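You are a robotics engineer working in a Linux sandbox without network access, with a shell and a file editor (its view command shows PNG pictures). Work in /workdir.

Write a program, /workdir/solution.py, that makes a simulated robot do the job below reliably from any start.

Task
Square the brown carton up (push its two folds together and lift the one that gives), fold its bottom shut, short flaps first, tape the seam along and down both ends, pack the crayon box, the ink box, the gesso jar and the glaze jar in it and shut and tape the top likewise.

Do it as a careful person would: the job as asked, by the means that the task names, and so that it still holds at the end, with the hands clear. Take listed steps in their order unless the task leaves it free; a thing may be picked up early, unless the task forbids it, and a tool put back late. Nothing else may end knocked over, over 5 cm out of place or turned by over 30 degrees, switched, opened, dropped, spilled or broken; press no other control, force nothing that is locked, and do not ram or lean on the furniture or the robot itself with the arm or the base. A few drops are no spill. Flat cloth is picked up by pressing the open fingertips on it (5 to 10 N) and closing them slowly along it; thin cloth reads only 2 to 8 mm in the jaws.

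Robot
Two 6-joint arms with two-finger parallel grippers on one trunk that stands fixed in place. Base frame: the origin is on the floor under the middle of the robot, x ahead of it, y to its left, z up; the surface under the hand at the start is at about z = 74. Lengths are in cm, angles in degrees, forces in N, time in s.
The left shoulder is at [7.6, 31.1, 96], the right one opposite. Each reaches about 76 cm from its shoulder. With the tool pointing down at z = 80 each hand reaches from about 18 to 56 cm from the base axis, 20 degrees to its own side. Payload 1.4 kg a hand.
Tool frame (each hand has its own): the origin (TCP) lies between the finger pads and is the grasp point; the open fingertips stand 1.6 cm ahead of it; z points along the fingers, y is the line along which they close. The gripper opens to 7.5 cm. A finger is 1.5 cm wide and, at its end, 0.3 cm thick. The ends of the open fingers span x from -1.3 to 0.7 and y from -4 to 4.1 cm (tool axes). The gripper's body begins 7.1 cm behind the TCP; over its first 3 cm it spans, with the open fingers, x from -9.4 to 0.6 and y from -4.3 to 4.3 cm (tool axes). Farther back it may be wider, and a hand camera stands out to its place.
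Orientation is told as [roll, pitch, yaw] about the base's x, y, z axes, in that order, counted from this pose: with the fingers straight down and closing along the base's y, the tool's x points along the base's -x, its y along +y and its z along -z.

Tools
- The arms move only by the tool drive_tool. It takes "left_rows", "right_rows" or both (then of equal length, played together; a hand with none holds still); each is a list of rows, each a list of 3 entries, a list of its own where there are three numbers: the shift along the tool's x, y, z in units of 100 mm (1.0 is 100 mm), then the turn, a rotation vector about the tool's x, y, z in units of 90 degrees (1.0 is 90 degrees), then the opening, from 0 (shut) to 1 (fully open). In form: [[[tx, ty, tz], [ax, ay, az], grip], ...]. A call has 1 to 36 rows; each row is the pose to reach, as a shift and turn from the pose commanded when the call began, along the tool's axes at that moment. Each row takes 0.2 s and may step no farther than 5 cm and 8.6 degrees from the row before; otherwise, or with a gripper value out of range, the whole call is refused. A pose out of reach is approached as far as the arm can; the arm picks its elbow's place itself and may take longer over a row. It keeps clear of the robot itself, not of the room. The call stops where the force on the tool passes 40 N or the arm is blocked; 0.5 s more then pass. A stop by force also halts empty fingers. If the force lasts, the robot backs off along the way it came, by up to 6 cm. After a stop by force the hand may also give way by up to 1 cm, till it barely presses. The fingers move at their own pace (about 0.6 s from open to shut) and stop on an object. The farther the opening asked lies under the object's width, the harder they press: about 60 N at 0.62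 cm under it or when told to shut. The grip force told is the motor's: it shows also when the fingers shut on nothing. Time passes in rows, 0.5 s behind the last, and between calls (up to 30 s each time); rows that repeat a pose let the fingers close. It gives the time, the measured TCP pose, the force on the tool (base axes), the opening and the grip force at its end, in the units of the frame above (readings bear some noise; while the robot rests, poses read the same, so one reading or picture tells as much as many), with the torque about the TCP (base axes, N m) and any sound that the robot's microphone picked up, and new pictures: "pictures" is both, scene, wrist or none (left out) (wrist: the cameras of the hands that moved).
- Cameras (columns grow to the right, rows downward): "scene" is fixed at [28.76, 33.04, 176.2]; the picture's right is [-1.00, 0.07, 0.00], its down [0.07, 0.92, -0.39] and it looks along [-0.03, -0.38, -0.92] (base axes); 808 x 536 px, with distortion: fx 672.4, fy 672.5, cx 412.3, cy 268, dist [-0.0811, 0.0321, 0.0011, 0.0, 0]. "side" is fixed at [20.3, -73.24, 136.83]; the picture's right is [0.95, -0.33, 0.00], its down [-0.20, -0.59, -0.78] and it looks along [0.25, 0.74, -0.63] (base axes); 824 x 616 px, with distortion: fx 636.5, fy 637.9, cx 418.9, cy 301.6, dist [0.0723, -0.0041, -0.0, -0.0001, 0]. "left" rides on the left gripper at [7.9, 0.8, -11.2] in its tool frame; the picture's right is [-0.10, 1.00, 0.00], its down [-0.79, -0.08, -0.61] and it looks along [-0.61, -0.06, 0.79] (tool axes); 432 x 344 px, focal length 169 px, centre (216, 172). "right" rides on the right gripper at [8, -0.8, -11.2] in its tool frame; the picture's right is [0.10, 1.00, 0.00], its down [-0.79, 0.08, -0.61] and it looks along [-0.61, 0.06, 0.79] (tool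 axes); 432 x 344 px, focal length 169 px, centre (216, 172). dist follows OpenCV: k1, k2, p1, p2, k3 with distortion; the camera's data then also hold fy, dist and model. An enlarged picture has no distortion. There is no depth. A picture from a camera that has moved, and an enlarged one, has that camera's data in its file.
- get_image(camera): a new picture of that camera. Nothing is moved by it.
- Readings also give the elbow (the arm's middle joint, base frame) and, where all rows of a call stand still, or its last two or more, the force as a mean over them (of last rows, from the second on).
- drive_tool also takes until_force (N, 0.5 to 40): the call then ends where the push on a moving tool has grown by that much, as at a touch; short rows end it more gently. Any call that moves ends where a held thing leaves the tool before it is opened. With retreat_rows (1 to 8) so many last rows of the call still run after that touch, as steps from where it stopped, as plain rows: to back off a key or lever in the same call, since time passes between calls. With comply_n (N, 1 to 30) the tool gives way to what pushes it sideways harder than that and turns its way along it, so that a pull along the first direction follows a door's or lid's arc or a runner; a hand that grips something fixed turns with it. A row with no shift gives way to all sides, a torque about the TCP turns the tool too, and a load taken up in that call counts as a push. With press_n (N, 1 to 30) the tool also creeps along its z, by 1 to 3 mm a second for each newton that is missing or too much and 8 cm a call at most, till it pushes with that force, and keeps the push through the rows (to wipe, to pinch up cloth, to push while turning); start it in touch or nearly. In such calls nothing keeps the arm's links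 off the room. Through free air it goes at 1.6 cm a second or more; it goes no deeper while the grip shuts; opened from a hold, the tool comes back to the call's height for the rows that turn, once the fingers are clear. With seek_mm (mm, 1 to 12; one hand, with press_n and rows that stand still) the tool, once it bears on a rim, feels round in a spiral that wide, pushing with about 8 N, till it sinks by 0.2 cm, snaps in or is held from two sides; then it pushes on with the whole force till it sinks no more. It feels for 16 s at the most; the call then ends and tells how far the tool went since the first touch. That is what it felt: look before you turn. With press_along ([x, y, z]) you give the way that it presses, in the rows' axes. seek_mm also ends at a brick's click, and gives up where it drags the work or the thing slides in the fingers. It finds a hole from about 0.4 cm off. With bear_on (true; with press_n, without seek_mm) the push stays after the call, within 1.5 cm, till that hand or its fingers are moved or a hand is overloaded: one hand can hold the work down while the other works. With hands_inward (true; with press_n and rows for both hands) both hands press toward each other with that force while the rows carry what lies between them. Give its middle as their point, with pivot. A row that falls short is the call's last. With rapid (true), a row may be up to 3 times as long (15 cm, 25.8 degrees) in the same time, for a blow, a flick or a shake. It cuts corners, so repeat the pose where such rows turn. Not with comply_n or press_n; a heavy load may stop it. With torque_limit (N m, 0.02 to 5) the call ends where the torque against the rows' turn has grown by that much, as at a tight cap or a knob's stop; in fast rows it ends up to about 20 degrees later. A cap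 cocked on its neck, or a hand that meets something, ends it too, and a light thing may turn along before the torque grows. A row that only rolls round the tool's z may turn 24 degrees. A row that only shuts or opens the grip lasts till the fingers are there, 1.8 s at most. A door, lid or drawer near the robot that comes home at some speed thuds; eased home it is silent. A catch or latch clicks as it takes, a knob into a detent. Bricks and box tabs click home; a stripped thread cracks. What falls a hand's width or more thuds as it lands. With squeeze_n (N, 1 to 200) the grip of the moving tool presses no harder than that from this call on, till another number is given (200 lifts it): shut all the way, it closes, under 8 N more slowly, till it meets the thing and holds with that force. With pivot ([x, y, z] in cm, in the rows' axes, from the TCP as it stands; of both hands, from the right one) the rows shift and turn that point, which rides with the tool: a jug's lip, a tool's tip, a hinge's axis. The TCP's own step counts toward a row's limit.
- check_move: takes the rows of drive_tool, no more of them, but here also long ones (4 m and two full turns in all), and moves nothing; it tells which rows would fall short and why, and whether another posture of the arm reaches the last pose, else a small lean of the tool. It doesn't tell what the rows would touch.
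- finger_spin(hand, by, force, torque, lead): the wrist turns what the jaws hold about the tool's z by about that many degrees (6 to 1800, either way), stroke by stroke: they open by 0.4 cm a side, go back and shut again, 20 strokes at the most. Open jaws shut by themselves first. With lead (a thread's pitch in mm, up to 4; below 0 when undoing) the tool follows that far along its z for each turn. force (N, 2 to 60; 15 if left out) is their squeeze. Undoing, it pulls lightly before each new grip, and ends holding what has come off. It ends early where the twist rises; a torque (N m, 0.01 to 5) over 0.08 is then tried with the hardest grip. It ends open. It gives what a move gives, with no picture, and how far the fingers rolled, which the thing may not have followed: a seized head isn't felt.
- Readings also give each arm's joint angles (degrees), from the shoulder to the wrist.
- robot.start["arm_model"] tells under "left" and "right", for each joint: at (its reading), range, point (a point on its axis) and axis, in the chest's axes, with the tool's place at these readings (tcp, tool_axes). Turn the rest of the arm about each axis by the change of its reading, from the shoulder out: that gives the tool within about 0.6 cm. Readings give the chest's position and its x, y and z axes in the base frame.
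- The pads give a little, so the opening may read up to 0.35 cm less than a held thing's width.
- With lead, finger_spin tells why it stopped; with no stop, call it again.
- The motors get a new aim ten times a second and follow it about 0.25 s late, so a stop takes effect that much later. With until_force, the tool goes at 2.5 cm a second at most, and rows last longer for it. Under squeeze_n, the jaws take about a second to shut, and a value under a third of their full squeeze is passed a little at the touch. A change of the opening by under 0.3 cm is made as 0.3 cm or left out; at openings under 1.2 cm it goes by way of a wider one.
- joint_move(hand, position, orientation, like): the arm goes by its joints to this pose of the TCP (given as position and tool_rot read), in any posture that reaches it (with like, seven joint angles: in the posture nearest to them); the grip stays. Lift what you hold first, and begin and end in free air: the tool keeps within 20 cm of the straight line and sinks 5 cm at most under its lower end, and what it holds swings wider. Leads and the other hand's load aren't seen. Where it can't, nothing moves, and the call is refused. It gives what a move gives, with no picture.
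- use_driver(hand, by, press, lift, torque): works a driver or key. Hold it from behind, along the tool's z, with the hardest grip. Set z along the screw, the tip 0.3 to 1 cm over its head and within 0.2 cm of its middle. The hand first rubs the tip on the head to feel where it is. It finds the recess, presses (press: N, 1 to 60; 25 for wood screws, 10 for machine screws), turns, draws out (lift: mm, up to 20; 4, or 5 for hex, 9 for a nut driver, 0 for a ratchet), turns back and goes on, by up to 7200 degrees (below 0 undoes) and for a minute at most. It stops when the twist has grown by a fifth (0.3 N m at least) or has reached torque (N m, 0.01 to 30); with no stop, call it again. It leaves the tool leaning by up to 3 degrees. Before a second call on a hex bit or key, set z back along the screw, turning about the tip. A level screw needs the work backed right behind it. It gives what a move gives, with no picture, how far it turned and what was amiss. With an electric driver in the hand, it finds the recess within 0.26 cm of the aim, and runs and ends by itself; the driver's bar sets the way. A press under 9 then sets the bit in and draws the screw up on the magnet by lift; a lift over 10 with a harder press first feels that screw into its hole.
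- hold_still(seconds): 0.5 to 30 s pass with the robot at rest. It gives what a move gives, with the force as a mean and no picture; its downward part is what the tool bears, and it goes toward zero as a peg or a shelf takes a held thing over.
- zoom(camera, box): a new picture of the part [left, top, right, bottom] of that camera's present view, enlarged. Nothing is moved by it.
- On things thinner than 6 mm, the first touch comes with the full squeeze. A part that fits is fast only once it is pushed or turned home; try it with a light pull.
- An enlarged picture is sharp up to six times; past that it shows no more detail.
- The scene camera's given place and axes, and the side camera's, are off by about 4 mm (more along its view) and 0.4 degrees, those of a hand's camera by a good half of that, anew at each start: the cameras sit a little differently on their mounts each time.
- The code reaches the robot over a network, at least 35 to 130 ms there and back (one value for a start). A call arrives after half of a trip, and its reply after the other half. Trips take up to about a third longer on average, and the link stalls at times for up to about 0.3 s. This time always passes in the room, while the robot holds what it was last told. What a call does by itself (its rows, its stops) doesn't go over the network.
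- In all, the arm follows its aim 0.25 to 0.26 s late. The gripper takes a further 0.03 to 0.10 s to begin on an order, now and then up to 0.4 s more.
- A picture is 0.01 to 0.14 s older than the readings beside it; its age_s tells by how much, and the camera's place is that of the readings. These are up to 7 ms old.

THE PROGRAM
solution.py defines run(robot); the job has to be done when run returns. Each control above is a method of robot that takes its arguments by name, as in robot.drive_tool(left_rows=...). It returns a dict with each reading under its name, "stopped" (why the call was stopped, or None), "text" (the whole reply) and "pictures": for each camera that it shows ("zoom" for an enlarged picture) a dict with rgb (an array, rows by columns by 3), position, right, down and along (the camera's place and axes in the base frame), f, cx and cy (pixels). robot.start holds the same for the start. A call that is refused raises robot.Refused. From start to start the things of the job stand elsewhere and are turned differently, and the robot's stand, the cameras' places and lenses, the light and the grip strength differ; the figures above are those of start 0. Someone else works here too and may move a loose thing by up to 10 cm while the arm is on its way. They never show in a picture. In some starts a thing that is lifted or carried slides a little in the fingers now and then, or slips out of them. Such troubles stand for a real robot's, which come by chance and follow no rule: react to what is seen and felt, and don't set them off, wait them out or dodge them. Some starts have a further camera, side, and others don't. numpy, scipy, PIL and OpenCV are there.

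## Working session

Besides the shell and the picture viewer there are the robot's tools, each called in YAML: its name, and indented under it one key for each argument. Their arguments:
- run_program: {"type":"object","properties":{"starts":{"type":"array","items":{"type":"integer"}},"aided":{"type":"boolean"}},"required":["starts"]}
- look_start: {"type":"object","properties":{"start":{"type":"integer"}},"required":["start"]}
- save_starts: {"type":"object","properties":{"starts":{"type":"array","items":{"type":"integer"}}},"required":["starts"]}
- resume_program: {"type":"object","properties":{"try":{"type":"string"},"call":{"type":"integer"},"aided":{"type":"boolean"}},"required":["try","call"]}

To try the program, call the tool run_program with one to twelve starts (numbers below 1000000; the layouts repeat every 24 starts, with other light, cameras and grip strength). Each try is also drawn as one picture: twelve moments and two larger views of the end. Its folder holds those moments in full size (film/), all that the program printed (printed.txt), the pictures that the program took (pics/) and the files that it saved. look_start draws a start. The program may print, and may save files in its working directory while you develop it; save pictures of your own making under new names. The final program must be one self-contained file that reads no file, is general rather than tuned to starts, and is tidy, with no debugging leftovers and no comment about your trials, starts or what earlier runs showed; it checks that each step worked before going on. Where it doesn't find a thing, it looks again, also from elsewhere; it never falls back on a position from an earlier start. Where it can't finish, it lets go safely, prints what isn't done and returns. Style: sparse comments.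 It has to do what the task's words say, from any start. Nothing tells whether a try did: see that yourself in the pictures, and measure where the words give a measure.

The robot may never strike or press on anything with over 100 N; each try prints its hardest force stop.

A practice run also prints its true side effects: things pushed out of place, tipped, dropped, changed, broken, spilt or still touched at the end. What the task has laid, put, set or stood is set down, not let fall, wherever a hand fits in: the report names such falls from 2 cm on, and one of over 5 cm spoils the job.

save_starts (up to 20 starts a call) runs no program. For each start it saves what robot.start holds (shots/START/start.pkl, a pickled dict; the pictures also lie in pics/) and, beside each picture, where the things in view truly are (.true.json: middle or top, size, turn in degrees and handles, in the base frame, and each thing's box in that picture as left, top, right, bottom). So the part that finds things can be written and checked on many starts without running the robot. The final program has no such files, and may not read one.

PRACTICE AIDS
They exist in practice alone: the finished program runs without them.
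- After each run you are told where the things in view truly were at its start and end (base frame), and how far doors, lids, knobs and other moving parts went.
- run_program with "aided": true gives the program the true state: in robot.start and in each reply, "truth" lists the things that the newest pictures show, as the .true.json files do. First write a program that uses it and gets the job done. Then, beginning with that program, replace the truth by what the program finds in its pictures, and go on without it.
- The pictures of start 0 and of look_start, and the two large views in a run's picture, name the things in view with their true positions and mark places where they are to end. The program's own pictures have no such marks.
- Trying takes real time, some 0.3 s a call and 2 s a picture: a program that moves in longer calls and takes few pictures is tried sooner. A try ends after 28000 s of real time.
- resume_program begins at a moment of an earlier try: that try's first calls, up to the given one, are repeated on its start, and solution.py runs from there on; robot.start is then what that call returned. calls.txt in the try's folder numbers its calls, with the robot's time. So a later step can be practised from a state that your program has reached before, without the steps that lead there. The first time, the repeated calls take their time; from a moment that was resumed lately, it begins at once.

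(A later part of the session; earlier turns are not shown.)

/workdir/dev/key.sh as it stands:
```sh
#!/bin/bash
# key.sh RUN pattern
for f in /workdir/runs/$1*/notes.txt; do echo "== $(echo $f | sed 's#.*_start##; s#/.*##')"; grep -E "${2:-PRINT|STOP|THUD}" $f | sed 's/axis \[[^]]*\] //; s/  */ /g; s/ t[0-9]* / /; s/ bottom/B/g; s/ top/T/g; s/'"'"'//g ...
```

run_program:
  starts: [128,117,98,100,114,115,110,120,113,102,106,118]
  aided: true

```text
start 128: the program ran to its end; ended at 1301 s after 537 calls; force stops 0; side effects: none; picture: runs/069_start128/film.png
truly, at the start (base frame, cm): brown carton middle [54.0, -18.5, 74.2], turned -90.0 degrees; crayon box middle [53.5, 2.5, 75.2], turned -87.0 degrees; brown carton inside top [49.5, -18.5, 82.3], turned -90.0 degrees; ink box middle [65.6, 0.9, 75.8], turned -54.0 degrees; gesso jar middle [45.6, -1.1, 76.0], turned -52.0 degrees; glaze jar middle [45.2, 9.5, 76.0], turned -74.0 degrees; brown carton front bottom flap middle [44.9, -18.5, 74.2], turned to 0.0 degrees (shut 90.0, open 0.0); brown carton left bottom flap middle [45.3, -15.5, 74.8], turned to 0.0 degrees (shut 90.0, open 0.0); brown carton back bottom flap middle [44.9, -34.5, 75.1], turned to 0.0 degrees (shut 90.0, open 0.0); brown carton right bottom flap middle [45.2, -37.5, 74.5], turned to -0.0 degrees (shut 90.0, open 0.0); brown carton left wall middle [54.0, -15.5, 74.8], turned to 2.0 degrees (shut 90.0, open 0.0); brown carton back wall middle [54.0, -34.5, 75.1], turned to 178.0 degrees (shut 90.0, open 0.0); brown carton right wall middle [54.0, -37.5, 74.5], turned to 2.0 degrees (shut 90.0, open 0.0); brown carton left top flap middle [62.7, -15.5, 74.8], turned to 0.0 degrees (shut 90.0, open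 0.0); brown carton front top flap middle [63.1, -18.5, 74.2], turned to 0.0 degrees (shut 90.0, open 0.0); brown carton back top flap middle [63.1, -34.5, 75.1], turned to 0.0 degrees (shut 90.0, open 0.0)
truly, at the end (base frame, cm): brown carton middle [52.4, -10.5, 79.2], turned -45.0 degrees; crayon box middle [45.6, -10.4, 75.9], turned 132.0 degrees; brown carton inside top [46.7, -16.3, 74.8], turned -45.0 degrees; ink box middle [41.1, -14.3, 76.5], turned 139.0 degrees; gesso jar middle [52.1, -16.6, 76.7], turned -97.0 degrees; glaze jar middle [49.5, -23.1, 76.7], turned -120.0 degrees; brown carton back wall middle [40.9, -22.1, 79.2], turned to 90.3 degrees (shut 90.0, open 0.0); red tape gun middle [56.4, -56.0, 76.9], turned 0.0 degrees; easel top rail middle [55.0, -69.5, 74.7], turned 0.0 degrees; brown carton back top flap middle [43.8, -19.3, 84.3], turned to 90.1 degrees (shut 90.0, open 0.0)
truly, parts that move: brown carton front bottom flap turns from 90 (shut) to 0 (open) degrees: 0 at the start, -0.9 to 90.3 on the way, 90 at the end; brown carton left bottom flap turns from 90 (shut) to 0 (open) degrees: 0 at the start, 0 to 124.7 on the way, 89.7 at the end; brown carton back bottom flap turns from 90 (shut) to 0 (open) degrees: 0 at the start, -1.4 to 90.3 on the way, 90 at the end; brown carton right bottom flap turns from 90 (shut) to 0 (open) degrees: -0 at the start, -0 to 117.4 on the way, 89.7 at the end; brown carton left wall turns from 90 (shut) to 0 (open) degrees: 2 at the start, 2 to 135 on the way, 89.7 at the end; brown carton back wall turns from 90 (shut) to 0 (open) degrees: 178 at the start, 45 to 178 on the way, 90.3 at the end; brown carton right wall turns from 90 (shut) to 0 (open) degrees: 2 at the start, 2 to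 135 on the way, 89.7 at the end; brown carton left top flap turns from 90 (shut) to 0 (open) degrees: 0 at the start, -1.6 to 115 on the way, 90 at the end
ok 537 1301 2417

start 117: the program ran to its end; ended at 1328 s after 559 calls; force stops 0; side effects: none; picture: runs/069_start117/film.png
truly, at the start (base frame, cm): crayon box middle [56.3, 9.9, 75.2], turned -92.0 degrees; brown carton inside top [45.5, -17.4, 82.3], turned -81.0 degrees; ink box middle [66.6, 10.0, 75.8], turned 35.0 degrees; gesso jar middle [46.0, 0.6, 76.0], turned 60.0 degrees; glaze jar middle [43.8, 10.7, 76.0], turned -28.0 degrees; brown carton left bottom flap middle [40.8, -15.1, 74.8], turned to 0.0 degrees (shut 90.0, open 0.0); brown carton front bottom flap middle [40.9, -18.2, 74.2], turned to 0.0 degrees (shut 90.0, open 0.0); brown carton left wall middle [49.4, -13.8, 74.8], turned to 2.0 degrees (shut 90.0, open 0.0); brown carton back bottom flap middle [43.4, -34.0, 75.1], turned to 0.0 degrees (shut 90.0, open 0.0); brown carton back wall middle [52.4, -32.5, 75.1], turned to 178.0 degrees (shut 90.0, open 0.0); brown carton left top flap middle [58.1, -12.4, 74.8], turned to 0.0 degrees (shut 90.0, open 0.0); brown carton front top flap middle [58.9, -15.3, 74.2], turned to 0.0 degrees (shut 90.0, open 0.0); brown carton back top flap middle [61.4, -31.1, 75.1], turned to 0.0 degrees (shut 90.0, open 0.0); leaflet middle [79.1, -21.5, 87.3], turned -90.0 degrees
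truly, at the end (base frame, cm): brown carton middle [52.4, -10.7, 79.2], turned -46.0 degrees; crayon box middle [45.7, -10.2, 75.9], turned 130.0 degrees; brown carton inside top [46.5, -16.4, 74.8], turned -46.0 degrees; ink box middle [40.8, -14.1, 76.5], turned 136.0 degrees; gesso jar middle [51.7, -16.8, 76.7], turned -2.0 degrees; glaze jar middle [49.0, -23.1, 76.7], turned -114.0 degrees; easel top rail middle [55.0, -64.5, 74.7], turned 0.0 degrees; brown carton back wall middle [40.6, -22.1, 79.2], turned to 90.2 degrees (shut 90.0, open 0.0); easel mast middle [55.4, -70.0, 74.6], turned -90.0 degrees; brown carton back top flap middle [43.5, -19.3, 84.3], turned to 90.1 degrees (shut 90.0, open 0.0)
truly, parts that move: brown carton left bottom flap turns from 90 (shut) to 0 (open) degrees: 0 at the start, 0 to 125.6 on the way, 89.7 at the end; brown carton front bottom flap turns from 90 (shut) to 0 (open) degrees: 0 at the start, -1.5 to 90.3 on the way, 90 at the end; brown carton left wall turns from 90 (shut) to 0 (open) degrees: 2 at the start, 2 to 135 on the way, 89.8 at the end; brown carton back bottom flap turns from 90 (shut) to 0 (open) degrees: 0 at the start, -1.5 to 90.3 on the way, 90 at the end; brown carton back wall turns from 90 (shut) to 0 (open) degrees: 178 at the start, 45 to 178 on the way, 90.2 at the end; brown carton left top flap turns from 90 (shut) to 0 (open) degrees: 0 at the start, -1.8 to 122.8 on the way, 90 at the end; brown carton front top flap turns from 90 (shut) to 0 (open) degrees: 0 at the start, -0.8 to 90.3 on the way, 90.3 at the end; brown carton back top flap turns from 90 (shut) to 0 (open) degrees: 0 at the start, -1.9 to 90.3 on the way, 90.1 at the end
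ok 559 1327 2446

start 98: the program ran to its end; ended at 1291 s after 529 calls; force stops 0; side effects: none; picture: runs/069_start98/film.png
truly, at the start (base frame, cm): brown carton middle [44.9, -11.6, 74.2], turned -80.0 degrees; crayon box middle [56.3, 12.7, 75.2], turned -86.0 degrees; brown carton inside top [40.6, -12.4, 82.3], turned -80.0 degrees; ink box middle [65.9, 11.0, 75.8], turned -129.0 degrees; gesso jar middle [47.1, 7.7, 76.0], turned -53.0 degrees; glaze jar middle [40.6, 17.0, 76.0], turned 91.0 degrees; brown carton left bottom flap middle [35.8, -10.2, 74.8], turned to 0.0 degrees (shut 90.0, open 0.0); brown carton front bottom flap middle [36.0, -13.2, 74.2], turned to 0.0 degrees (shut 90.0, open 0.0); brown carton left wall middle [44.4, -8.6, 74.8], turned to 2.0 degrees (shut 90.0, open 0.0); brown carton back bottom flap middle [38.9, -29.0, 75.1], turned to 0.0 degrees (shut 90.0, open 0.0); brown carton back wall middle [47.8, -27.3, 75.1], turned to 178.0 degrees (shut 90.0, open 0.0); brown carton left top flap middle [53.0, -7.0, 74.8], turned to 0.0 degrees (shut 90.0, open 0.0); brown carton front top flap middle [53.9, -9.9, 74.2], turned to 0.0 degrees (shut 90.0, open 0.0); brown carton back top flap middle [56.8, -25.6, 75.1], turned to 0.0 degrees (shut 90.0, open 0.0)
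truly, at the end (base frame, cm): brown carton middle [51.8, -10.9, 79.2], turned -46.0 degrees; crayon box middle [45.1, -10.8, 75.9], turned 128.0 degrees; brown carton inside top [46.0, -16.6, 74.8], turned -46.0 degrees; ink box middle [40.0, -14.3, 76.5], turned -44.0 degrees; gesso jar middle [52.5, -17.8, 76.7], turned -94.0 degrees; glaze jar middle [48.7, -23.3, 76.7], turned 23.0 degrees; ledge peg middle [42.5, -79.0, 75.8], turned -90.0 degrees; easel top rail middle [55.0, -59.5, 74.7], turned 0.0 degrees; easel mast middle [55.4, -65.0, 74.6], turned -90.0 degrees; brown carton back wall middle [40.2, -22.3, 79.2], turned to 90.2 degrees (shut 90.0, open 0.0); ledge peg middle [42.5, -83.5, 75.8], turned -90.0 degrees; easel upright middle [55.5, -70.0, 74.7], turned -90.0 degrees; brown carton back top flap middle [43.1, -19.5, 84.3], turned to 90.2 degrees (shut 90.0, open 0.0); red tape gun middle [56.8, -47.3, 76.9], turned 4.0 degrees
truly, parts that move: brown carton left bottom flap turns from 90 (shut) to 0 (open) degrees: 0 at the start, 0 to 116.6 on the way, 89.7 at the end; brown carton front bottom flap turns from 90 (shut) to 0 (open) degrees: 0 at the start, -1.3 to 90.3 on the way, 90 at the end; brown carton left wall turns from 90 (shut) to 0 (open) degrees: 2 at the start, 2 to 135 on the way, 89.8 at the end; brown carton back bottom flap turns from 90 (shut) to 0 (open) degrees: 0 at the start, -0.7 to 90.3 on the way, 90 at the end; brown carton back wall turns from 90 (shut) to 0 (open) degrees: 178 at the start, 45 to 178 on the way, 90.2 at the end; brown carton left top flap turns from 90 (shut) to 0 (open) degrees: 0 at the start, -1.7 to 116.1 on the way, 90 at the end; brown carton front top flap turns from 90 (shut) to 0 (open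) degrees: 0 at the start, -0.6 to 90.3 on the way, 90.2 at the end; brown carton back top flap turns from 90 (shut) to 0 (open) degrees: 0 at the start, -1.5 to 90.3 on the way, 90.2 at the end
ok 529 1290 2357

start 100: the program ran to its end; ended at 1279 s after 511 calls; force stops 0; side effects: none; picture: runs/069_start100/film.png
truly, at the start (base frame, cm): brown carton middle [51.3, -4.3, 74.2], turned -87.0 degrees; crayon box middle [54.2, 19.1, 75.2], turned -78.0 degrees; brown carton inside top [46.9, -4.6, 82.3], turned -87.0 degrees; ink box middle [70.0, 18.2, 75.8], turned -54.0 degrees; gesso jar middle [43.4, 14.7, 76.0], turned 145.0 degrees; glaze jar middle [42.1, 23.8, 76.0], turned -56.0 degrees; brown carton front bottom flap middle [42.2, -4.8, 74.2], turned to 0.0 degrees (shut 90.0, open 0.0); brown carton back bottom flap middle [43.1, -20.8, 75.1], turned to 0.0 degrees (shut 90.0, open 0.0); brown carton left bottom flap middle [42.4, -1.8, 74.8], turned to 0.0 degrees (shut 90.0, open 0.0); brown carton back wall middle [52.2, -20.3, 75.1], turned to 178.0 degrees (shut 90.0, open 0.0); brown carton left wall middle [51.2, -1.3, 74.8], turned to 2.0 degrees (shut 90.0, open 0.0); brown carton left top flap middle [59.9, -0.8, 74.8], turned to 0.0 degrees (shut 90.0, open 0.0); brown carton front top flap middle [60.5, -3.8, 74.2], turned to 0.0 degrees (shut 90.0, open 0.0); brown carton back top flap middle [61.3, -19.8, 75.1], turned to 0.0 degrees (shut 90.0, open 0.0)
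truly, at the end (base frame, cm): brown carton middle [51.7, -7.4, 79.2], turned -41.0 degrees; crayon box middle [44.8, -7.8, 75.9], turned 136.0 degrees; brown carton inside top [46.4, -13.7, 74.8], turned -41.0 degrees; ink box middle [40.2, -12.2, 76.5], turned 142.0 degrees; gesso jar middle [52.5, -13.9, 76.7], turned 52.0 degrees; glaze jar middle [50.2, -20.7, 76.7], turned -157.0 degrees; ledge peg middle [42.5, -74.0, 75.8], turned -90.0 degrees; ledge peg middle [42.5, -78.5, 75.8], turned -90.0 degrees; easel top rail middle [55.0, -54.5, 74.7], turned 0.0 degrees; easel mast middle [55.4, -60.0, 74.6], turned -90.0 degrees; easel upright middle [55.5, -65.0, 74.7], turned -90.0 degrees; brass rail nut middle [42.5, -84.0, 74.7], turned 180.0 degrees; easel upright middle [55.5, -70.0, 74.7], turned -90.0 degrees
truly, parts that move: brown carton front bottom flap turns from 90 (shut) to 0 (open) degrees: 0 at the start, -1.7 to 90.3 on the way, 90 at the end; brown carton back bottom flap turns from 90 (shut) to 0 (open) degrees: 0 at the start, -1.5 to 90.3 on the way, 90 at the end; brown carton left bottom flap turns from 90 (shut) to 0 (open) degrees: 0 at the start, 0 to 116.9 on the way, 89.7 at the end; brown carton back wall turns from 90 (shut) to 0 (open) degrees: 178 at the start, 45 to 178 on the way, 90.4 at the end; brown carton left wall turns from 90 (shut) to 0 (open) degrees: 2 at the start, 2 to 135 on the way, 89.6 at the end; brown carton left top flap turns from 90 (shut) to 0 (open) degrees: 0 at the start, -1.6 to 116 on the way, 90 at the end; brown carton front top flap turns from 90 (shut) to 0 (open) degrees: 0 at the start, -0.8 to 90.3 on the way, 90.2 at the end; brown carton back top flap turns from 90 (shut) to 0 (open)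 degrees: 0 at the start, -1.6 to 90.3 on the way, 90.1 at the end
ok 511 1278 2345

start 114: the program ran to its end; ended at 1271 s after 517 calls; force stops 0; side effects: none; picture: runs/069_start114/film.png
truly, at the start (base frame, cm): brown carton middle [47.2, -5.3, 74.2], turned -73.0 degrees; crayon box middle [53.0, 20.5, 75.2], turned -89.0 degrees; brown carton inside top [43.0, -6.5, 82.3], turned -73.0 degrees; ink box middle [63.2, 19.9, 75.8], turned 157.0 degrees; gesso jar middle [42.5, 12.3, 76.0], turned 138.0 degrees; glaze jar middle [43.8, 21.7, 76.0], turned 167.0 degrees; brown carton left bottom flap middle [38.0, -4.9, 74.8], turned to 0.0 degrees (shut 90.0, open 0.0); brown carton front bottom flap middle [38.5, -7.9, 74.2], turned to 0.0 degrees (shut 90.0, open 0.0); brown carton left wall middle [46.4, -2.4, 74.8], turned to 2.0 degrees (shut 90.0, open 0.0); brown carton back bottom flap middle [43.1, -23.2, 75.1], turned to 0.0 degrees (shut 90.0, open 0.0); brown carton right bottom flap middle [44.3, -26.0, 74.5], turned to -0.0 degrees (shut 90.0, open 0.0); brown carton back wall middle [51.8, -20.6, 75.1], turned to 178.0 degrees (shut 90.0, open 0.0); brown carton left top flap middle [54.7, 0.1, 74.8], turned to 0.0 degrees (shut 90.0, open 0.0); brown carton front top flap middle [56.0, -2.6, 74.2], turned to 0.0 degrees (shut 90.0, open 0.0); brown carton right wall middle [52.7, -23.5, 74.5], turned to 2.0 degrees (shut 90.0, open 0.0); brown carton back top flap middle [60.6, -17.9, 75.1], turned to 0.0 degrees (shut 90.0, open 0.0)
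truly, at the end (base frame, cm): brown carton middle [51.7, -5.9, 79.2], turned -41.0 degrees; crayon box middle [44.9, -6.2, 75.9], turned 136.0 degrees; brown carton inside top [46.4, -12.1, 74.8], turned -41.0 degrees; ink box middle [40.3, -10.5, 76.5], turned -39.0 degrees; gesso jar middle [52.1, -12.4, 76.7], turned 83.0 degrees; glaze jar middle [49.8, -19.0, 76.7], turned 64.0 degrees; ledge peg middle [42.5, -74.0, 75.8], turned -90.0 degrees; ledge peg middle [42.5, -78.5, 75.8], turned -90.0 degrees; easel top rail middle [55.0, -54.5, 74.7], turned 0.0 degrees; easel mast middle [55.4, -60.0, 74.6], turned -90.0 degrees; easel upright middle [55.5, -65.0, 74.7], turned -90.0 degrees; brass rail nut middle [42.5, -84.0, 74.7], turned 180.0 degrees; easel upright middle [55.5, -70.0, 74.7], turned -90.0 degrees; red tape gun middle [55.2, -42.5, 76.9], turned -2.0 degrees
truly, parts that move: brown carton left bottom flap turns from 90 (shut) to 0 (open) degrees: 0 at the start, 0 to 116.5 on the way, 89.7 at the end; brown carton front bottom flap turns from 90 (shut) to 0 (open) degrees: 0 at the start, -0.8 to 90.3 on the way, 90 at the end; brown carton left wall turns from 90 (shut) to 0 (open) degrees: 2 at the start, 2 to 135 on the way, 89.8 at the end; brown carton back bottom flap turns from 90 (shut) to 0 (open) degrees: 0 at the start, -1.1 to 90.3 on the way, 90 at the end; brown carton right bottom flap turns from 90 (shut) to 0 (open) degrees: -0 at the start, -0 to 117.4 on the way, 89.7 at the end; brown carton back wall turns from 90 (shut) to 0 (open) degrees: 178 at the start, 45 to 178 on the way, 90.2 at the end; brown carton left top flap turns from 90 (shut) to 0 (open) degrees: 0 at the start, -1.6 to 115.9 on the way, 89.9 at the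 end; brown carton front top flap turns from 90 (shut) to 0 (open) degrees: 0 at the start, -0.8 to 90.3 on the way, 90.2 at the end
ok 517 1271 2276

start 115: the program ran to its end; ended at 1422 s after 563 calls; force stops 0; side effects: none; picture: runs/069_start115/film.png
truly, at the start (base frame, cm): brown carton middle [42.1, -18.9, 74.2], turned -69.0 degrees; crayon box middle [40.7, 8.4, 75.2], turned -151.0 degrees; brown carton inside top [37.9, -20.6, 82.3], turned -69.0 degrees; ink box middle [60.3, -0.8, 75.8], turned -171.0 degrees; gesso jar middle [41.1, -0.5, 76.0], turned -92.0 degrees; glaze jar middle [54.1, 6.4, 76.0], turned -4.0 degrees; brown carton left bottom flap middle [32.8, -19.3, 74.8], turned to 0.0 degrees (shut 90.0, open 0.0); brown carton front bottom flap middle [33.6, -22.3, 74.2], turned to 0.0 degrees (shut 90.0, open 0.0); brown carton left wall middle [41.0, -16.1, 74.8], turned to 2.0 degrees (shut 90.0, open 0.0); brown carton left top flap middle [49.1, -13.0, 74.8], turned to 0.0 degrees (shut 90.0, open 0.0); brown carton back bottom flap middle [39.3, -37.2, 75.1], turned to 0.0 degrees (shut 90.0, open 0.0); brown carton front top flap middle [50.6, -15.6, 74.2], turned to 0.0 degrees (shut 90.0, open 0.0); brown carton back wall middle [47.9, -33.9, 75.1], turned to 178.0 degrees (shut 90.0, open 0.0); brown carton back top flap middle [56.4, -30.5, 75.1], turned to 0.0 degrees (shut 90.0, open 0.0)
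truly, at the end (base frame, cm): brown carton middle [47.5, -10.3, 79.2], turned -45.0 degrees; crayon box middle [40.4, -10.5, 75.9], turned -51.0 degrees; brown carton inside top [41.6, -16.0, 74.8], turned -45.0 degrees; ink box middle [35.4, -13.9, 76.5], turned -44.0 degrees; gesso jar middle [47.1, -16.4, 76.7], turned -134.0 degrees; glaze jar middle [44.0, -22.9, 76.7], turned -72.0 degrees; easel top rail middle [50.0, -69.5, 74.7], turned 0.0 degrees; red tape gun middle [53.8, -56.0, 76.9], turned -1.0 degrees; brown carton back wall middle [35.9, -21.8, 79.2], turned to 90.3 degrees (shut 90.0, open 0.0); easel mast middle [50.4, -75.0, 74.6], turned -90.0 degrees; brown carton back top flap middle [38.8, -19.0, 84.3], turned to 90.1 degrees (shut 90.0, open 0.0); easel upright middle [50.5, -80.0, 74.7], turned -90.0 degrees; ledge peg middle [37.5, -89.0, 75.8], turned -90.0 degrees; brown carton right top flap middle [46.7, -21.1, 83.9], turned to 89.9 degrees (shut 90.0, open 0.0)
truly, parts that move: brown carton left bottom flap turns from 90 (shut) to 0 (open) degrees: 0 at the start, 0 to 116.6 on the way, 89.7 at the end; brown carton front bottom flap turns from 90 (shut) to 0 (open) degrees: 0 at the start, -0.4 to 90.3 on the way, 90 at the end; brown carton left wall turns from 90 (shut) to 0 (open) degrees: 2 at the start, 2 to 135 on the way, 89.7 at the end; brown carton left top flap turns from 90 (shut) to 0 (open) degrees: 0 at the start, -1.7 to 114.8 on the way, 89.9 at the end; brown carton back bottom flap turns from 90 (shut) to 0 (open) degrees: 0 at the start, 0 to 90.3 on the way, 90 at the end; brown carton front top flap turns from 90 (shut) to 0 (open) degrees: 0 at the start, -0.1 to 90.3 on the way, 90.2 at the end; brown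 carton back wall turns from 90 (shut) to 0 (open) degrees: 178 at the start, 45 to 178 on the way, 90.3 at the end; brown carton back top flap turns from 90 (shut) to 0 (open) degrees: 0 at the start, -1 to 90.3 on the way, 90.1 at the end
ok 563 1421 2580

start 110: the program ran to its end; ended at 668 s after 285 calls; force stops 0; side effects: none; picture: runs/069_start110/film.png
truly, at the start (base frame, cm): brown carton middle [46.4, -2.5, 74.2], turned -89.0 degrees; crayon box middle [54.1, 18.7, 75.2], turned -1.0 degrees; brown carton inside top [42.0, -2.6, 82.3], turned -89.0 degrees; ink box middle [66.9, 15.9, 75.8], turned -75.0 degrees; gesso jar middle [41.5, 14.7, 76.0], turned 11.0 degrees; glaze jar middle [42.2, 22.5, 76.0], turned -73.0 degrees; brown carton front bottom flap middle [37.3, -2.7, 74.2], turned to 0.0 degrees (shut 90.0, open 0.0); brown carton left bottom flap middle [37.6, 0.3, 74.8], turned to 0.0 degrees (shut 90.0, open 0.0); brown carton back bottom flap middle [37.7, -18.7, 75.1], turned to 0.0 degrees (shut 90.0, open 0.0); brown carton right bottom flap middle [38.2, -21.7, 74.5], turned to -0.0 degrees (shut 90.0, open 0.0); brown carton left wall middle [46.4, 0.6, 74.8], turned to 2.0 degrees (shut 90.0, open 0.0); brown carton back wall middle [46.8, -18.4, 75.1], turned to 178.0 degrees (shut 90.0, open 0.0); brown carton right wall middle [46.9, -21.5, 74.5], turned to 2.0 degrees (shut 90.0, open 0.0); brown carton left top flap middle [55.1, 0.8, 74.8], turned to 0.0 degrees (shut 90.0, open 0.0); brown carton front top flap middle [55.6, -2.2, 74.2], turned to 0.0 degrees (shut 90.0, open 0.0); brown carton back top flap middle [56.0, -18.2, 75.1], turned to 0.0 degrees (shut 90.0, open 0.0)
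truly, at the end (base frame, cm): brown carton middle [40.8, -21.3, 87.1], turned -45.0 degrees; crayon box middle [54.1, 18.7, 75.2], turned -1.0 degrees; brown carton inside top [46.5, -15.5, 91.6], turned -45.0 degrees; ink box middle [66.9, 15.9, 75.8], turned -75.0 degrees; gesso jar middle [41.5, 14.7, 76.0], turned 11.0 degrees; glaze jar middle [42.2, 22.5, 76.0], turned -73.0 degrees; brown carton front bottom flap middle [42.7, -19.4, 95.3], turned to 41.3 degrees (shut 90.0, open 0.0); brown carton left bottom flap middle [41.5, -10.5, 92.1], turned to 86.4 degrees (shut 90.0, open 0.0); brown carton left wall middle [38.6, -7.6, 87.1], turned to 89.9 degrees (shut 90.0, open 0.0); brown carton back bottom flap middle [50.4, -11.6, 95.2], turned to 42.9 degrees (shut 90.0, open 0.0); brown carton right bottom flap middle [51.6, -20.5, 92.1], turned to 86.5 degrees (shut 90.0, open 0.0); brown carton back wall middle [52.3, -9.7, 87.1], turned to 90.1 degrees (shut 90.0, open 0.0); brown carton left top flap middle [38.6, -7.6, 78.4], turned to -0.0 degrees (shut 90.0, open 0.0); brown carton right wall middle [54.5, -23.3, 87.1], turned to 89.9 degrees (shut 90.0, open 0.0); brown carton front top flap middle [40.8, -21.3, 78.0], turned to 0.4 degrees (shut 90.0, open 0.0); brown carton back top flap middle [52.3, -9.7, 78.0], turned to 0.7 degrees (shut 90.0, open 0.0)
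truly, parts that move: brown carton front bottom flap turns from 90 (shut) to 0 (open) degrees: 0 at the start, -0.6 to 75.9 on the way, 41.3 at the end; brown carton left bottom flap turns from 90 (shut) to 0 (open) degrees: 0 at the start, 0 to 115 on the way, 86.4 at the end; brown carton back bottom flap turns from 90 (shut) to 0 (open) degrees: 0 at the start, 0 to 77.9 on the way, 42.9 at the end; brown carton right bottom flap turns from 90 (shut) to 0 (open) degrees: -0 at the start, -0 to 117.1 on the way, 86.5 at the end; brown carton left wall turns from 90 (shut) to 0 (open) degrees: 2 at the start, 2 to 135 on the way, 89.9 at the end; brown carton back wall turns from 90 (shut) to 0 (open) degrees: 178 at the start, 45 to 178 on the way, 90.1 at the end; brown carton right wall turns from 90 (shut) to 0 (open) degrees: 2 at the start, 2 to 135 on the way, 89.9 at the end; brown carton left top flap turns from 90 (shut) to 0 (open) degrees: 0 at the start, 0 to 0 on the way, -0 at the end
FAILED 6 Trouble('it did not work in several tries')

start 120: the program ran to its end; ended at 1246 s after 505 calls; force stops 0; side effects: none; picture: runs/069_start120/film.png
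truly, at the start (base frame, cm): crayon box middle [38.8, 12.9, 75.2], turned -56.0 degrees; brown carton inside top [32.4, -8.2, 82.3], turned -101.0 degrees; ink box middle [49.2, 12.9, 75.8], turned -81.0 degrees; gesso jar middle [27.9, 9.6, 76.0], turned -103.0 degrees; glaze jar middle [28.5, 17.4, 76.0], turned -85.0 degrees; brown carton front bottom flap middle [27.8, -7.3, 74.2], turned to 0.0 degrees (shut 90.0, open 0.0); brown carton left bottom flap middle [28.7, -4.4, 74.8], turned to 0.0 degrees (shut 90.0, open 0.0); brown carton left wall middle [37.3, -6.0, 74.8], turned to 2.0 degrees (shut 90.0, open 0.0); brown carton back bottom flap middle [24.9, -23.0, 75.1], turned to 0.0 degrees (shut 90.0, open 0.0); brown carton back wall middle [33.8, -24.7, 75.1], turned to 178.0 degrees (shut 90.0, open 0.0); brown carton right bottom flap middle [24.7, -26.0, 74.5], turned to -0.0 degrees (shut 90.0, open 0.0); brown carton right wall middle [33.3, -27.7, 74.5], turned to 2.0 degrees (shut 90.0, open 0.0); brown carton left top flap middle [45.9, -7.6, 74.8], turned to 0.0 degrees (shut 90.0, open 0.0); brown carton front top flap middle [45.8, -10.7, 74.2], turned to 0.0 degrees (shut 90.0, open 0.0); brown carton back top flap middle [42.8, -26.4, 75.1], turned to 0.0 degrees (shut 90.0, open 0.0); brown carton right top flap middle [41.9, -29.3, 74.5], turned to -0.0 degrees (shut 90.0, open 0.0)
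truly, at the end (base frame, cm): brown carton middle [45.2, -14.2, 79.2], turned -54.0 degrees; crayon box middle [38.5, -12.9, 75.9], turned -59.0 degrees; brown carton inside top [38.5, -18.9, 74.8], turned -54.0 degrees; ink box middle [32.9, -16.0, 76.5], turned 127.0 degrees; gesso jar middle [43.7, -20.0, 76.7], turned 125.0 degrees; glaze jar middle [39.9, -25.8, 76.7], turned 139.0 degrees; easel top rail middle [40.0, -59.5, 74.7], turned 0.0 degrees; easel mast middle [40.4, -65.0, 74.6], turned -90.0 degrees; easel upright middle [40.5, -70.0, 74.7], turned -90.0 degrees; ledge peg middle [27.5, -79.0, 75.8], turned -90.0 degrees; easel upright middle [40.5, -75.0, 74.7], turned -90.0 degrees; red tape gun middle [47.1, -46.9, 76.9], turned -4.0 degrees; ledge peg middle [27.5, -83.5, 75.8], turned -90.0 degrees; brown carton back wall middle [31.9, -23.8, 79.2], turned to 90.2 degrees (shut 90.0, open 0.0); brown carton back top flap middle [35.2, -21.4, 84.3], turned to 90.1 degrees (shut 90.0, open 0.0); brown carton right top flap middle [42.7, -24.7, 83.9], turned to 89.9 degrees (shut 90.0, open 0.0)
truly, parts that move: brown carton front bottom flap turns from 90 (shut) to 0 (open) degrees: 0 at the start, -0.9 to 90.3 on the way, 90 at the end; brown carton left bottom flap turns from 90 (shut) to 0 (open) degrees: 0 at the start, 0 to 116.2 on the way, 89.7 at the end; brown carton left wall turns from 90 (shut) to 0 (open) degrees: 2 at the start, 2 to 135 on the way, 89.8 at the end; brown carton back bottom flap turns from 90 (shut) to 0 (open) degrees: 0 at the start, 0 to 90.3 on the way, 90 at the end; brown carton back wall turns from 90 (shut) to 0 (open) degrees: 178 at the start, 45 to 178 on the way, 90.2 at the end; brown carton right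 bottom flap turns from 90 (shut) to 0 (open) degrees: -0 at the start, -0 to 117.2 on the way, 89.7 at the end; brown carton right wall turns from 90 (shut) to 0 (open) degrees: 2 at the start, 2 to 135 on the way, 89.8 at the end; brown carton left top flap turns from 90 (shut) to 0 (open) degrees: 0 at the start, -1.6 to 115.5 on the way, 89.9 at the end
ok 505 1246 2486

start 113: the program ran to its end; ended at 1425 s after 594 calls; force stops 0; side effects: none; picture: runs/069_start113/film.png
truly, at the start (base frame, cm): brown carton middle [49.0, -8.5, 74.2], turned -90.0 degrees; crayon box middle [48.5, 12.5, 75.2], turned -87.0 degrees; brown carton inside top [44.5, -8.5, 82.3], turned -90.0 degrees; ink box middle [38.7, 6.6, 75.8], turned -11.0 degrees; gesso jar middle [34.8, 17.6, 76.0], turned 172.0 degrees; glaze jar middle [64.7, 15.0, 76.0], turned -20.0 degrees; brown carton front bottom flap middle [39.9, -8.5, 74.2], turned to 0.0 degrees (shut 90.0, open 0.0); brown carton left bottom flap middle [40.3, -5.5, 74.8], turned to 0.0 degrees (shut 90.0, open 0.0); brown carton back bottom flap middle [39.9, -24.5, 75.1], turned to 0.0 degrees (shut 90.0, open 0.0); brown carton left wall middle [49.0, -5.5, 74.8], turned to 2.0 degrees (shut 90.0, open 0.0); brown carton right bottom flap middle [40.2, -27.5, 74.5], turned to -0.0 degrees (shut 90.0, open 0.0); brown carton back wall middle [49.0, -24.5, 75.1], turned to 178.0 degrees (shut 90.0, open 0.0); brown carton right wall middle [49.0, -27.5, 74.5], turned to 2.0 degrees (shut 90.0, open 0.0); brown carton left top flap middle [57.7, -5.5, 74.8], turned to 0.0 degrees (shut 90.0, open 0.0); brown carton front top flap middle [58.1, -8.5, 74.2], turned to 0.0 degrees (shut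 90.0, open 0.0); brown carton back top flap middle [58.1, -24.5, 75.1], turned to 0.0 degrees (shut 90.0, open 0.0)
truly, at the end (base frame, cm): brown carton middle [47.9, -10.4, 79.2], turned -45.0 degrees; crayon box middle [41.1, -10.6, 75.9], turned 131.0 degrees; brown carton inside top [42.2, -16.2, 74.8], turned -45.0 degrees; ink box middle [36.3, -14.4, 76.5], turned 136.0 degrees; gesso jar middle [48.1, -16.8, 76.7], turned 111.0 degrees; glaze jar middle [44.7, -23.0, 76.7], turned -76.0 degrees; easel top rail middle [50.0, -59.5, 74.7], turned 0.0 degrees; ledge peg middle [37.5, -79.0, 75.8], turned -90.0 degrees; easel mast middle [50.4, -65.0, 74.6], turned -90.0 degrees; red tape gun middle [51.1, -46.0, 76.9], turned 0.0 degrees; easel upright middle [50.5, -70.0, 74.7], turned -90.0 degrees; ledge peg middle [37.5, -83.5, 75.8], turned -90.0 degrees; brown carton back wall middle [36.4, -22.1, 79.2], turned to 90.2 degrees (shut 90.0, open 0.0); easel upright middle [50.5, -75.0, 74.7], turned -90.0 degrees; brown carton back top flap middle [39.3, -19.2, 84.3], turned to 90.1 degrees (shut 90.0, open 0.0); brown carton right top flap middle [47.2, -21.3, 83.9], turned to 89.9 degrees (shut 90.0, open 0.0)
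truly, parts that move: brown carton front bottom flap turns from 90 (shut) to 0 (open) degrees: 0 at the start, -1.5 to 90.3 on the way, 90 at the end; brown carton left bottom flap turns from 90 (shut) to 0 (open) degrees: 0 at the start, 0 to 116.3 on the way, 89.7 at the end; brown carton back bottom flap turns from 90 (shut) to 0 (open) degrees: 0 at the start, -1 to 90.3 on the way, 90 at the end; brown carton left wall turns from 90 (shut) to 0 (open) degrees: 2 at the start, 2 to 135 on the way, 89.8 at the end; brown carton right bottom flap turns from 90 (shut) to 0 (open) degrees: -0 at the start, -0 to 117.3 on the way, 89.7 at the end; brown carton back wall turns from 90 (shut) to 0 (open) degrees: 178 at the start, 45 to 178 on the way, 90.2 at the end; brown carton right wall turns from 90 (shut) to 0 (open) degrees: 2 at the start, 2 to 135 on the way, 89.8 at the end; brown carton left top flap turns from 90 (shut) to 0 (open) degrees: 0 at the start, -1.7 to 114.4 on the way, 89.9 at the end
ok 594 1425 2530

start 102: the program ran to its end; ended at 1481 s after 591 calls; force stops 0; side effects: none; picture: runs/069_start102/film.png
truly, at the start (base frame, cm): crayon box middle [53.8, 15.8, 75.2], turned -109.0 degrees; brown carton inside top [41.0, -6.6, 82.3], turned -95.0 degrees; ink box middle [64.2, 21.2, 75.8], turned 71.0 degrees; gesso jar middle [40.4, 10.9, 76.0], turned 117.0 degrees; glaze jar middle [39.7, 23.2, 76.0], turned 3.0 degrees; brown carton front bottom flap middle [36.4, -6.2, 74.2], turned to 0.0 degrees (shut 90.0, open 0.0); brown carton left bottom flap middle [37.0, -3.3, 74.8], turned to 0.0 degrees (shut 90.0, open 0.0); brown carton back bottom flap middle [35.1, -22.2, 75.1], turned to 0.0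 degrees (shut 90.0, open 0.0); brown carton right bottom flap middle [35.2, -25.2, 74.5], turned to -0.0 degrees (shut 90.0, open 0.0); brown carton left wall middle [45.7, -4.0, 74.8], turned to 2.0 degrees (shut 90.0, open 0.0); brown carton back wall middle [44.2, -22.9, 75.1], turned to 178.0 degrees (shut 90.0, open 0.0); brown carton right wall middle [43.9, -25.9, 74.5], turned to 2.0 degrees (shut 90.0, open 0.0); brown carton left top flap middle [54.4, -4.7, 74.8], turned to 0.0 degrees (shut 90.0, open 0.0); brown carton front top flap middle [54.6, -7.7, 74.2], turned to 0.0 degrees (shut 90.0, open 0.0); brown carton back top flap middle [53.3, -23.7, 75.1], turned to 0.0 degrees (shut 90.0, open 0.0); brown carton right top flap middle [52.6, -26.6, 74.5], turned to -0.0 degrees (shut 90.0, open 0.0)
truly, at the end (base frame, cm): brown carton middle [48.3, -10.6, 79.2], turned -50.0 degrees; crayon box middle [42.0, -9.5, 75.9], turned 127.0 degrees; brown carton inside top [42.1, -15.9, 74.8], turned -50.0 degrees; ink box middle [36.3, -13.6, 76.5], turned 133.0 degrees; gesso jar middle [47.3, -16.6, 76.7], turned 71.0 degrees; glaze jar middle [44.0, -22.8, 76.7], turned -108.0 degrees; ledge peg middle [37.5, -74.0, 75.8], turned -90.0 degrees; easel top rail middle [50.0, -54.5, 74.7], turned 0.0 degrees; ledge peg middle [37.5, -78.5, 75.8], turned -90.0 degrees; easel mast middle [50.4, -60.0, 74.6], turned -90.0 degrees; easel upright middle [50.5, -65.0, 74.7], turned -90.0 degrees; easel upright middle [50.5, -70.0, 74.7], turned -90.0 degrees; brass rail nut middle [37.5, -84.0, 74.7], turned 180.0 degrees; red tape gun middle [52.3, -42.5, 76.9], turned -6.0 degrees; brown carton back wall middle [35.8, -21.2, 79.2], turned to 90.2 degrees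 (shut 90.0, open 0.0); brown carton back top flap middle [38.9, -18.6, 84.3], turned to 90.1 degrees (shut 90.0, open 0.0)
truly, parts that move: brown carton front bottom flap turns from 90 (shut) to 0 (open) degrees: 0 at the start, -1.3 to 90.3 on the way, 90 at the end; brown carton left bottom flap turns from 90 (shut) to 0 (open) degrees: 0 at the start, 0 to 115.8 on the way, 89.7 at the end; brown carton back bottom flap turns from 90 (shut) to 0 (open) degrees: 0 at the start, -1.6 to 90.3 on the way, 90 at the end; brown carton right bottom flap turns from 90 (shut) to 0 (open) degrees: -0 at the start, -0 to 117.3 on the way, 89.7 at the end; brown carton left wall turns from 90 (shut) to 0 (open) degrees: 2 at the start, 2 to 135 on the way, 89.8 at the end; brown carton back wall turns from 90 (shut) to 0 (open) degrees: 178 at the start, 45 to 178 on the way, 90.2 at the end; brown carton right wall turns from 90 (shut) to 0 (open) degrees: 2 at the start, 2 to 135 on the way, 89.8 at the end; brown carton left top flap turns from 90 (shut) to 0 (open) degrees: 0 at the start, -1.6 to 115.6 on the way, 90 at the end
ok 591 1480 2603

start 106: the program ran to its end; ended at 1365 s after 582 calls; force stops 0; side effects: none; picture: runs/069_start106/film.png
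truly, at the start (base frame, cm): brown carton middle [49.0, -3.5, 74.2], turned -90.0 degrees; crayon box middle [47.9, 21.8, 75.2], turned -105.0 degrees; brown carton inside top [44.5, -3.5, 82.3], turned -90.0 degrees; ink box middle [63.2, 22.0, 75.8], turned 147.0 degrees; gesso jar middle [60.6, 11.3, 76.0], turned 91.0 degrees; glaze jar middle [39.5, 24.4, 76.0], turned -179.0 degrees; brown carton front bottom flap middle [39.9, -3.5, 74.2], turned to 0.0 degrees (shut 90.0, open 0.0); brown carton left bottom flap middle [40.3, -0.5, 74.8], turned to 0.0 degrees (shut 90.0, open 0.0); brown carton back bottom flap middle [39.9, -19.5, 75.1], turned to 0.0 degrees (shut 90.0, open 0.0); brown carton right bottom flap middle [40.2, -22.5, 74.5], turned to -0.0 degrees (shut 90.0, open 0.0); brown carton left wall middle [49.0, -0.5, 74.8], turned to 2.0 degrees (shut 90.0, open 0.0); brown carton back wall middle [49.0, -19.5, 75.1], turned to 178.0 degrees (shut 90.0, open 0.0); brown carton right wall middle [49.0, -22.5, 74.5], turned to 2.0 degrees (shut 90.0, open 0.0); brown carton left top flap middle [57.7, -0.5, 74.8], turned to 0.0 degrees (shut 90.0, open 0.0); brown carton front top flap middle [58.1, -3.5, 74.2], turned to 0.0 degrees (shut 90.0, open 0.0); brown carton back top flap middle [58.1, -19.5, 75.1], turned to 0.0 degrees (shut 90.0, open 0.0)
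truly, at the end (base frame, cm): brown carton middle [47.3, -7.2, 79.2], turned -45.0 degrees; crayon box middle [40.8, -7.5, 75.9], turned 131.0 degrees; brown carton inside top [41.5, -13.1, 74.8], turned -45.0 degrees; ink box middle [35.5, -11.2, 76.5], turned -44.0 degrees; gesso jar middle [46.6, -13.3, 76.7], turned -15.0 degrees; glaze jar middle [44.4, -20.3, 76.7], turned 73.0 degrees; ledge peg middle [37.5, -74.0, 75.8], turned -90.0 degrees; ledge peg middle [37.5, -78.5, 75.8], turned -90.0 degrees; easel top rail middle [50.0, -54.5, 74.7], turned 0.0 degrees; easel mast middle [50.4, -60.0, 74.6], turned -90.0 degrees; easel upright middle [50.5, -65.0, 74.7], turned -90.0 degrees; easel upright middle [50.5, -70.0, 74.7], turned -90.0 degrees; brass rail nut middle [37.5, -84.0, 74.7], turned 180.0 degrees; red tape gun middle [51.2, -41.3, 76.9], turned 1.0 degrees; brown carton back wall middle [35.8, -18.9, 79.2], turned to 90.3 degrees (shut 90.0, open 0.0)
truly, parts that move: brown carton front bottom flap turns from 90 (shut) to 0 (open) degrees: 0 at the start, -2 to 90.3 on the way, 90 at the end; brown carton left bottom flap turns from 90 (shut) to 0 (open) degrees: 0 at the start, 0 to 116.7 on the way, 89.7 at the end; brown carton back bottom flap turns from 90 (shut) to 0 (open) degrees: 0 at the start, -1.5 to 90.3 on the way, 90 at the end; brown carton right bottom flap turns from 90 (shut) to 0 (open) degrees: -0 at the start, -0 to 123 on the way, 89.7 at the end; brown carton left wall turns from 90 (shut) to 0 (open) degrees: 2 at the start, 2 to 135 on the way, 89.7 at the end; brown carton back wall turns from 90 (shut) to 0 (open) degrees: 178 at the start, 45 to 178 on the way, 90.3 at the end; brown carton right wall turns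 from 90 (shut) to 0 (open) degrees: 2 at the start, 2 to 135 on the way, 89.7 at the end; brown carton left top flap turns from 90 (shut) to 0 (open) degrees: 0 at the start, -1.6 to 116.7 on the way, 90 at the end
ok 582 1365 2564

start 118: the program ran to its end; ended at 1283 s after 539 calls; force stops 0; side effects: none; picture: runs/069_start118/film.png
truly, at the start (base frame, cm): crayon box middle [64.6, 18.9, 75.2], turned 84.0 degrees; brown carton inside top [43.8, -5.0, 82.3], turned -84.0 degrees; ink box middle [55.4, 15.9, 75.8], turned 59.0 degrees; gesso jar middle [42.6, 13.0, 76.0], turned -93.0 degrees; glaze jar middle [44.7, 24.5, 76.0], turned 176.0 degrees; brown carton left bottom flap middle [39.2, -2.4, 74.8], turned to 0.0 degrees (shut 90.0, open 0.0); brown carton front bottom flap middle [39.2, -5.4, 74.2], turned to 0.0 degrees (shut 90.0, open 0.0); brown carton back bottom flap middle [40.8, -21.3, 75.1], turned to 0.0 degrees (shut 90.0, open 0.0); brown carton left wall middle [47.9, -1.5, 74.8], turned to 2.0 degrees (shut 90.0, open 0.0); brown carton right bottom flap middle [41.5, -24.3, 74.5], turned to -0.0 degrees (shut 90.0, open 0.0); brown carton left top flap middle [56.6, -0.6, 74.8], turned to 0.0 degrees (shut 90.0, open 0.0); brown carton back wall middle [49.9, -20.4, 75.1], turned to 178.0 degrees (shut 90.0, open 0.0); brown carton right wall middle [50.2, -23.4, 74.5], turned to 2.0 degrees (shut 90.0, open 0.0); brown carton front top flap middle [57.3, -3.5, 74.2], turned to 0.0 degrees (shut 90.0, open 0.0); brown carton back top flap middle [59.0, -19.4, 75.1], turned to 0.0 degrees (shut 90.0, open 0.0); brown carton right top flap middle [58.9, -22.5, 74.5], turned to -0.0 degrees (shut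 90.0, open 0.0)
truly, at the end (base frame, cm): brown carton middle [47.2, -8.9, 79.2], turned -45.0 degrees; crayon box middle [40.6, -8.9, 75.9], turned 130.0 degrees; brown carton inside top [41.4, -14.6, 74.8], turned -45.0 degrees; ink box middle [35.4, -12.5, 76.5], turned 135.0 degrees; gesso jar middle [47.4, -15.6, 76.7], turned -157.0 degrees; glaze jar middle [43.8, -21.5, 76.7], turned 88.0 degrees; ledge peg middle [37.5, -74.0, 75.8], turned -90.0 degrees; easel top rail middle [50.0, -54.5, 74.7], turned 0.0 degrees; ledge peg middle [37.5, -78.5, 75.8], turned -90.0 degrees; easel mast middle [50.4, -60.0, 74.6], turned -90.0 degrees; easel upright middle [50.5, -65.0, 74.7], turned -90.0 degrees; easel upright middle [50.5, -70.0, 74.7], turned -90.0 degrees; brass rail nut middle [37.5, -84.0, 74.7], turned 180.0 degrees; red tape gun middle [53.1, -43.5, 76.9], turned 1.0 degrees; brown carton back wall middle [35.6, -20.4, 79.2], turned to 90.2 degrees (shut 90.0, open 0.0); brown carton back top flap middle [38.5, -17.6, 84.3], turned to 90.1 degrees (shut 90.0, open 0.0)
truly, parts that move: brown carton left bottom flap turns from 90 (shut) to 0 (open) degrees: 0 at the start, 0 to 116.6 on the way, 89.7 at the end; brown carton front bottom flap turns from 90 (shut) to 0 (open) degrees: 0 at the start, -0.8 to 90.3 on the way, 90 at the end; brown carton back bottom flap turns from 90 (shut) to 0 (open) degrees: 0 at the start, -1.1 to 90.3 on the way, 90 at the end; brown carton left wall turns from 90 (shut) to 0 (open) degrees: 2 at the start, 2 to 135 on the way, 89.8 at the end; brown carton right bottom flap turns from 90 (shut) to 0 (open) degrees: -0 at the start, -0 to 118.3 on the way, 89.7 at the end; brown carton left top flap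 turns from 90 (shut) to 0 (open) degrees: 0 at the start, -1.5 to 115.6 on the way, 90 at the end; brown carton back wall turns from 90 (shut) to 0 (open) degrees: 178 at the start, 45 to 178 on the way, 90.2 at the end; brown carton right wall turns from 90 (shut) to 0 (open) degrees: 2 at the start, 2 to 135 on the way, 89.8 at the end
ok 539 1283 2506
```

```bash
cd /workdir; W=130 dev/key.sh 069 'PRINT|STOP|THUD'; W=170 dev/key.sh 069_start110 'see tape|== 6|gauge|PRINT' | head -30
```

```text
== 100
== 102
#64 !the carton did not give.
#313 STOP stopped in row 12 (left hand): the held thing left the tool
#313 THUD drive_tool
#313 !a move was cut short: stopped in row 12 (left hand): the held thing left the tool
== 106
#313 STOP stopped in row 5 (left hand): the held thing left the tool
#313 !a move was cut short: stopped in row 5 (left hand): the held thing left the tool
#379 STOP stopped in row 1 (right hand): the held thing left the tool
#379 !a move was cut short: stopped in row 1 (right hand): the held thing left the tool
== 110
#147 !there is no room or reach to turn the tape gun.
#166 !there is no room or reach to turn the tape gun.
#184 !there is no room or reach to turn the tape gun.
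#202 !there is no room or reach to turn the tape gun.
#220 !there is no room or reach to turn the tape gun.
#238 !there is no room or reach to turn the tape gun.
#256 !there is no room or reach to turn the tape gun.
#274 !there is no room or reach to turn the tape gun.
== 113
#161 STOP stopped in row 5 (right hand): the held thing left the tool
#161 !a move was cut short: stopped in row 5 (right hand): the held thing left the tool
#326 STOP stopped in row 5 (right hand): the held thing left the tool
#326 !a move was cut short: stopped in row 5 (right hand): the held thing left the tool
#346 STOP stopped in row 5 (right hand): the held thing left the tool
#346 !a move was cut short: stopped in row 5 (right hand): the held thing left the tool
#423 STOP stopped in row 4 (left hand): the held thing left the tool
#423 !a move was cut short: stopped in row 4 (left hand): the held thing left the tool
== 114
== 115
#163 STOP stopped in row 5 (right hand): the held thing left the tool
#163 !a move was cut short: stopped in row 5 (right hand): the held thing left the tool
#311 !the ink box is out of reach.
#480 !the tape gun does not sit well in the hand.
== 117
#326 STOP stopped in row 4 (right hand): the held thing left the tool
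#326 !a move was cut short: stopped in row 4 (right hand): the held thing left the tool
#406 !the fingers missed the glaze jar.
== 118
== 120
== 128
#211 !a pose is out of reach of the left arm.
== 98
== 110
#140 == 6 tape theB
#144 see tape gun [ 68.9 -43.55 -3.2 74.05] q 0.63 2 handle [ 56.17 -45.44] true [ 56.5 -45.4 76.9] -3.00 0
#147 !there is no room or reach to turn the tape gun.
#162 see tape gun [ 69. -43.5 -2.8 74.05] q 0.62 2 handle [ 56.29 -45.48] true [ 56.6 -45.4 76.9] -4.00 0
#166 !there is no room or reach to turn the tape gun.
#181 see tape gun [ 68.95 -43.2 -2.2 74.05] q 0.64 2 handle [ 56.26 -45.31] true [ 56.6 -45.2 76.9] -3.00 0
#184 !there is no room or reach to turn the tape gun.
#199 see tape gun [ 69.1 -43.2 -1.8 74.05] q 0.65 2 handle [ 56.42 -45.4 ] true [ 56.8 -45.3 76.9] -2.00 0
#202 !there is no room or reach to turn the tape gun.
#217 see tape gun [ 69.05 -43.05 -1.6 74.05] q 0.63 2 handle [ 56.38 -45.3 ] true [ 56.8 -45.3 76.9] -2.00 0
#220 !there is no room or reach to turn the tape gun.
#235 see tape gun [ 69.05 -42.9 -1.2 74.05] q 0.60 2 handle [ 56.4 -45.24] true [ 56.8 -45.1 76.9] -2.00 0
#238 !there is no room or reach to turn the tape gun.
#253 see tape gun [ 68.85 -42.7 -1. 74.05] q 0.63 2 handle [ 56.21 -45.08] true [ 56.6 -45. 76.9] -2.00 0
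#256 !there is no room or reach to turn the tape gun.
#271 see tape gun [ 69.05 -42.65 -0.8 74.05] q 0.62 2 handle [ 56.41 -45.07] true [ 56.8 -45. 76.9] -1.00 0
#274 !there is no room or reach to turn the tape gun.
```

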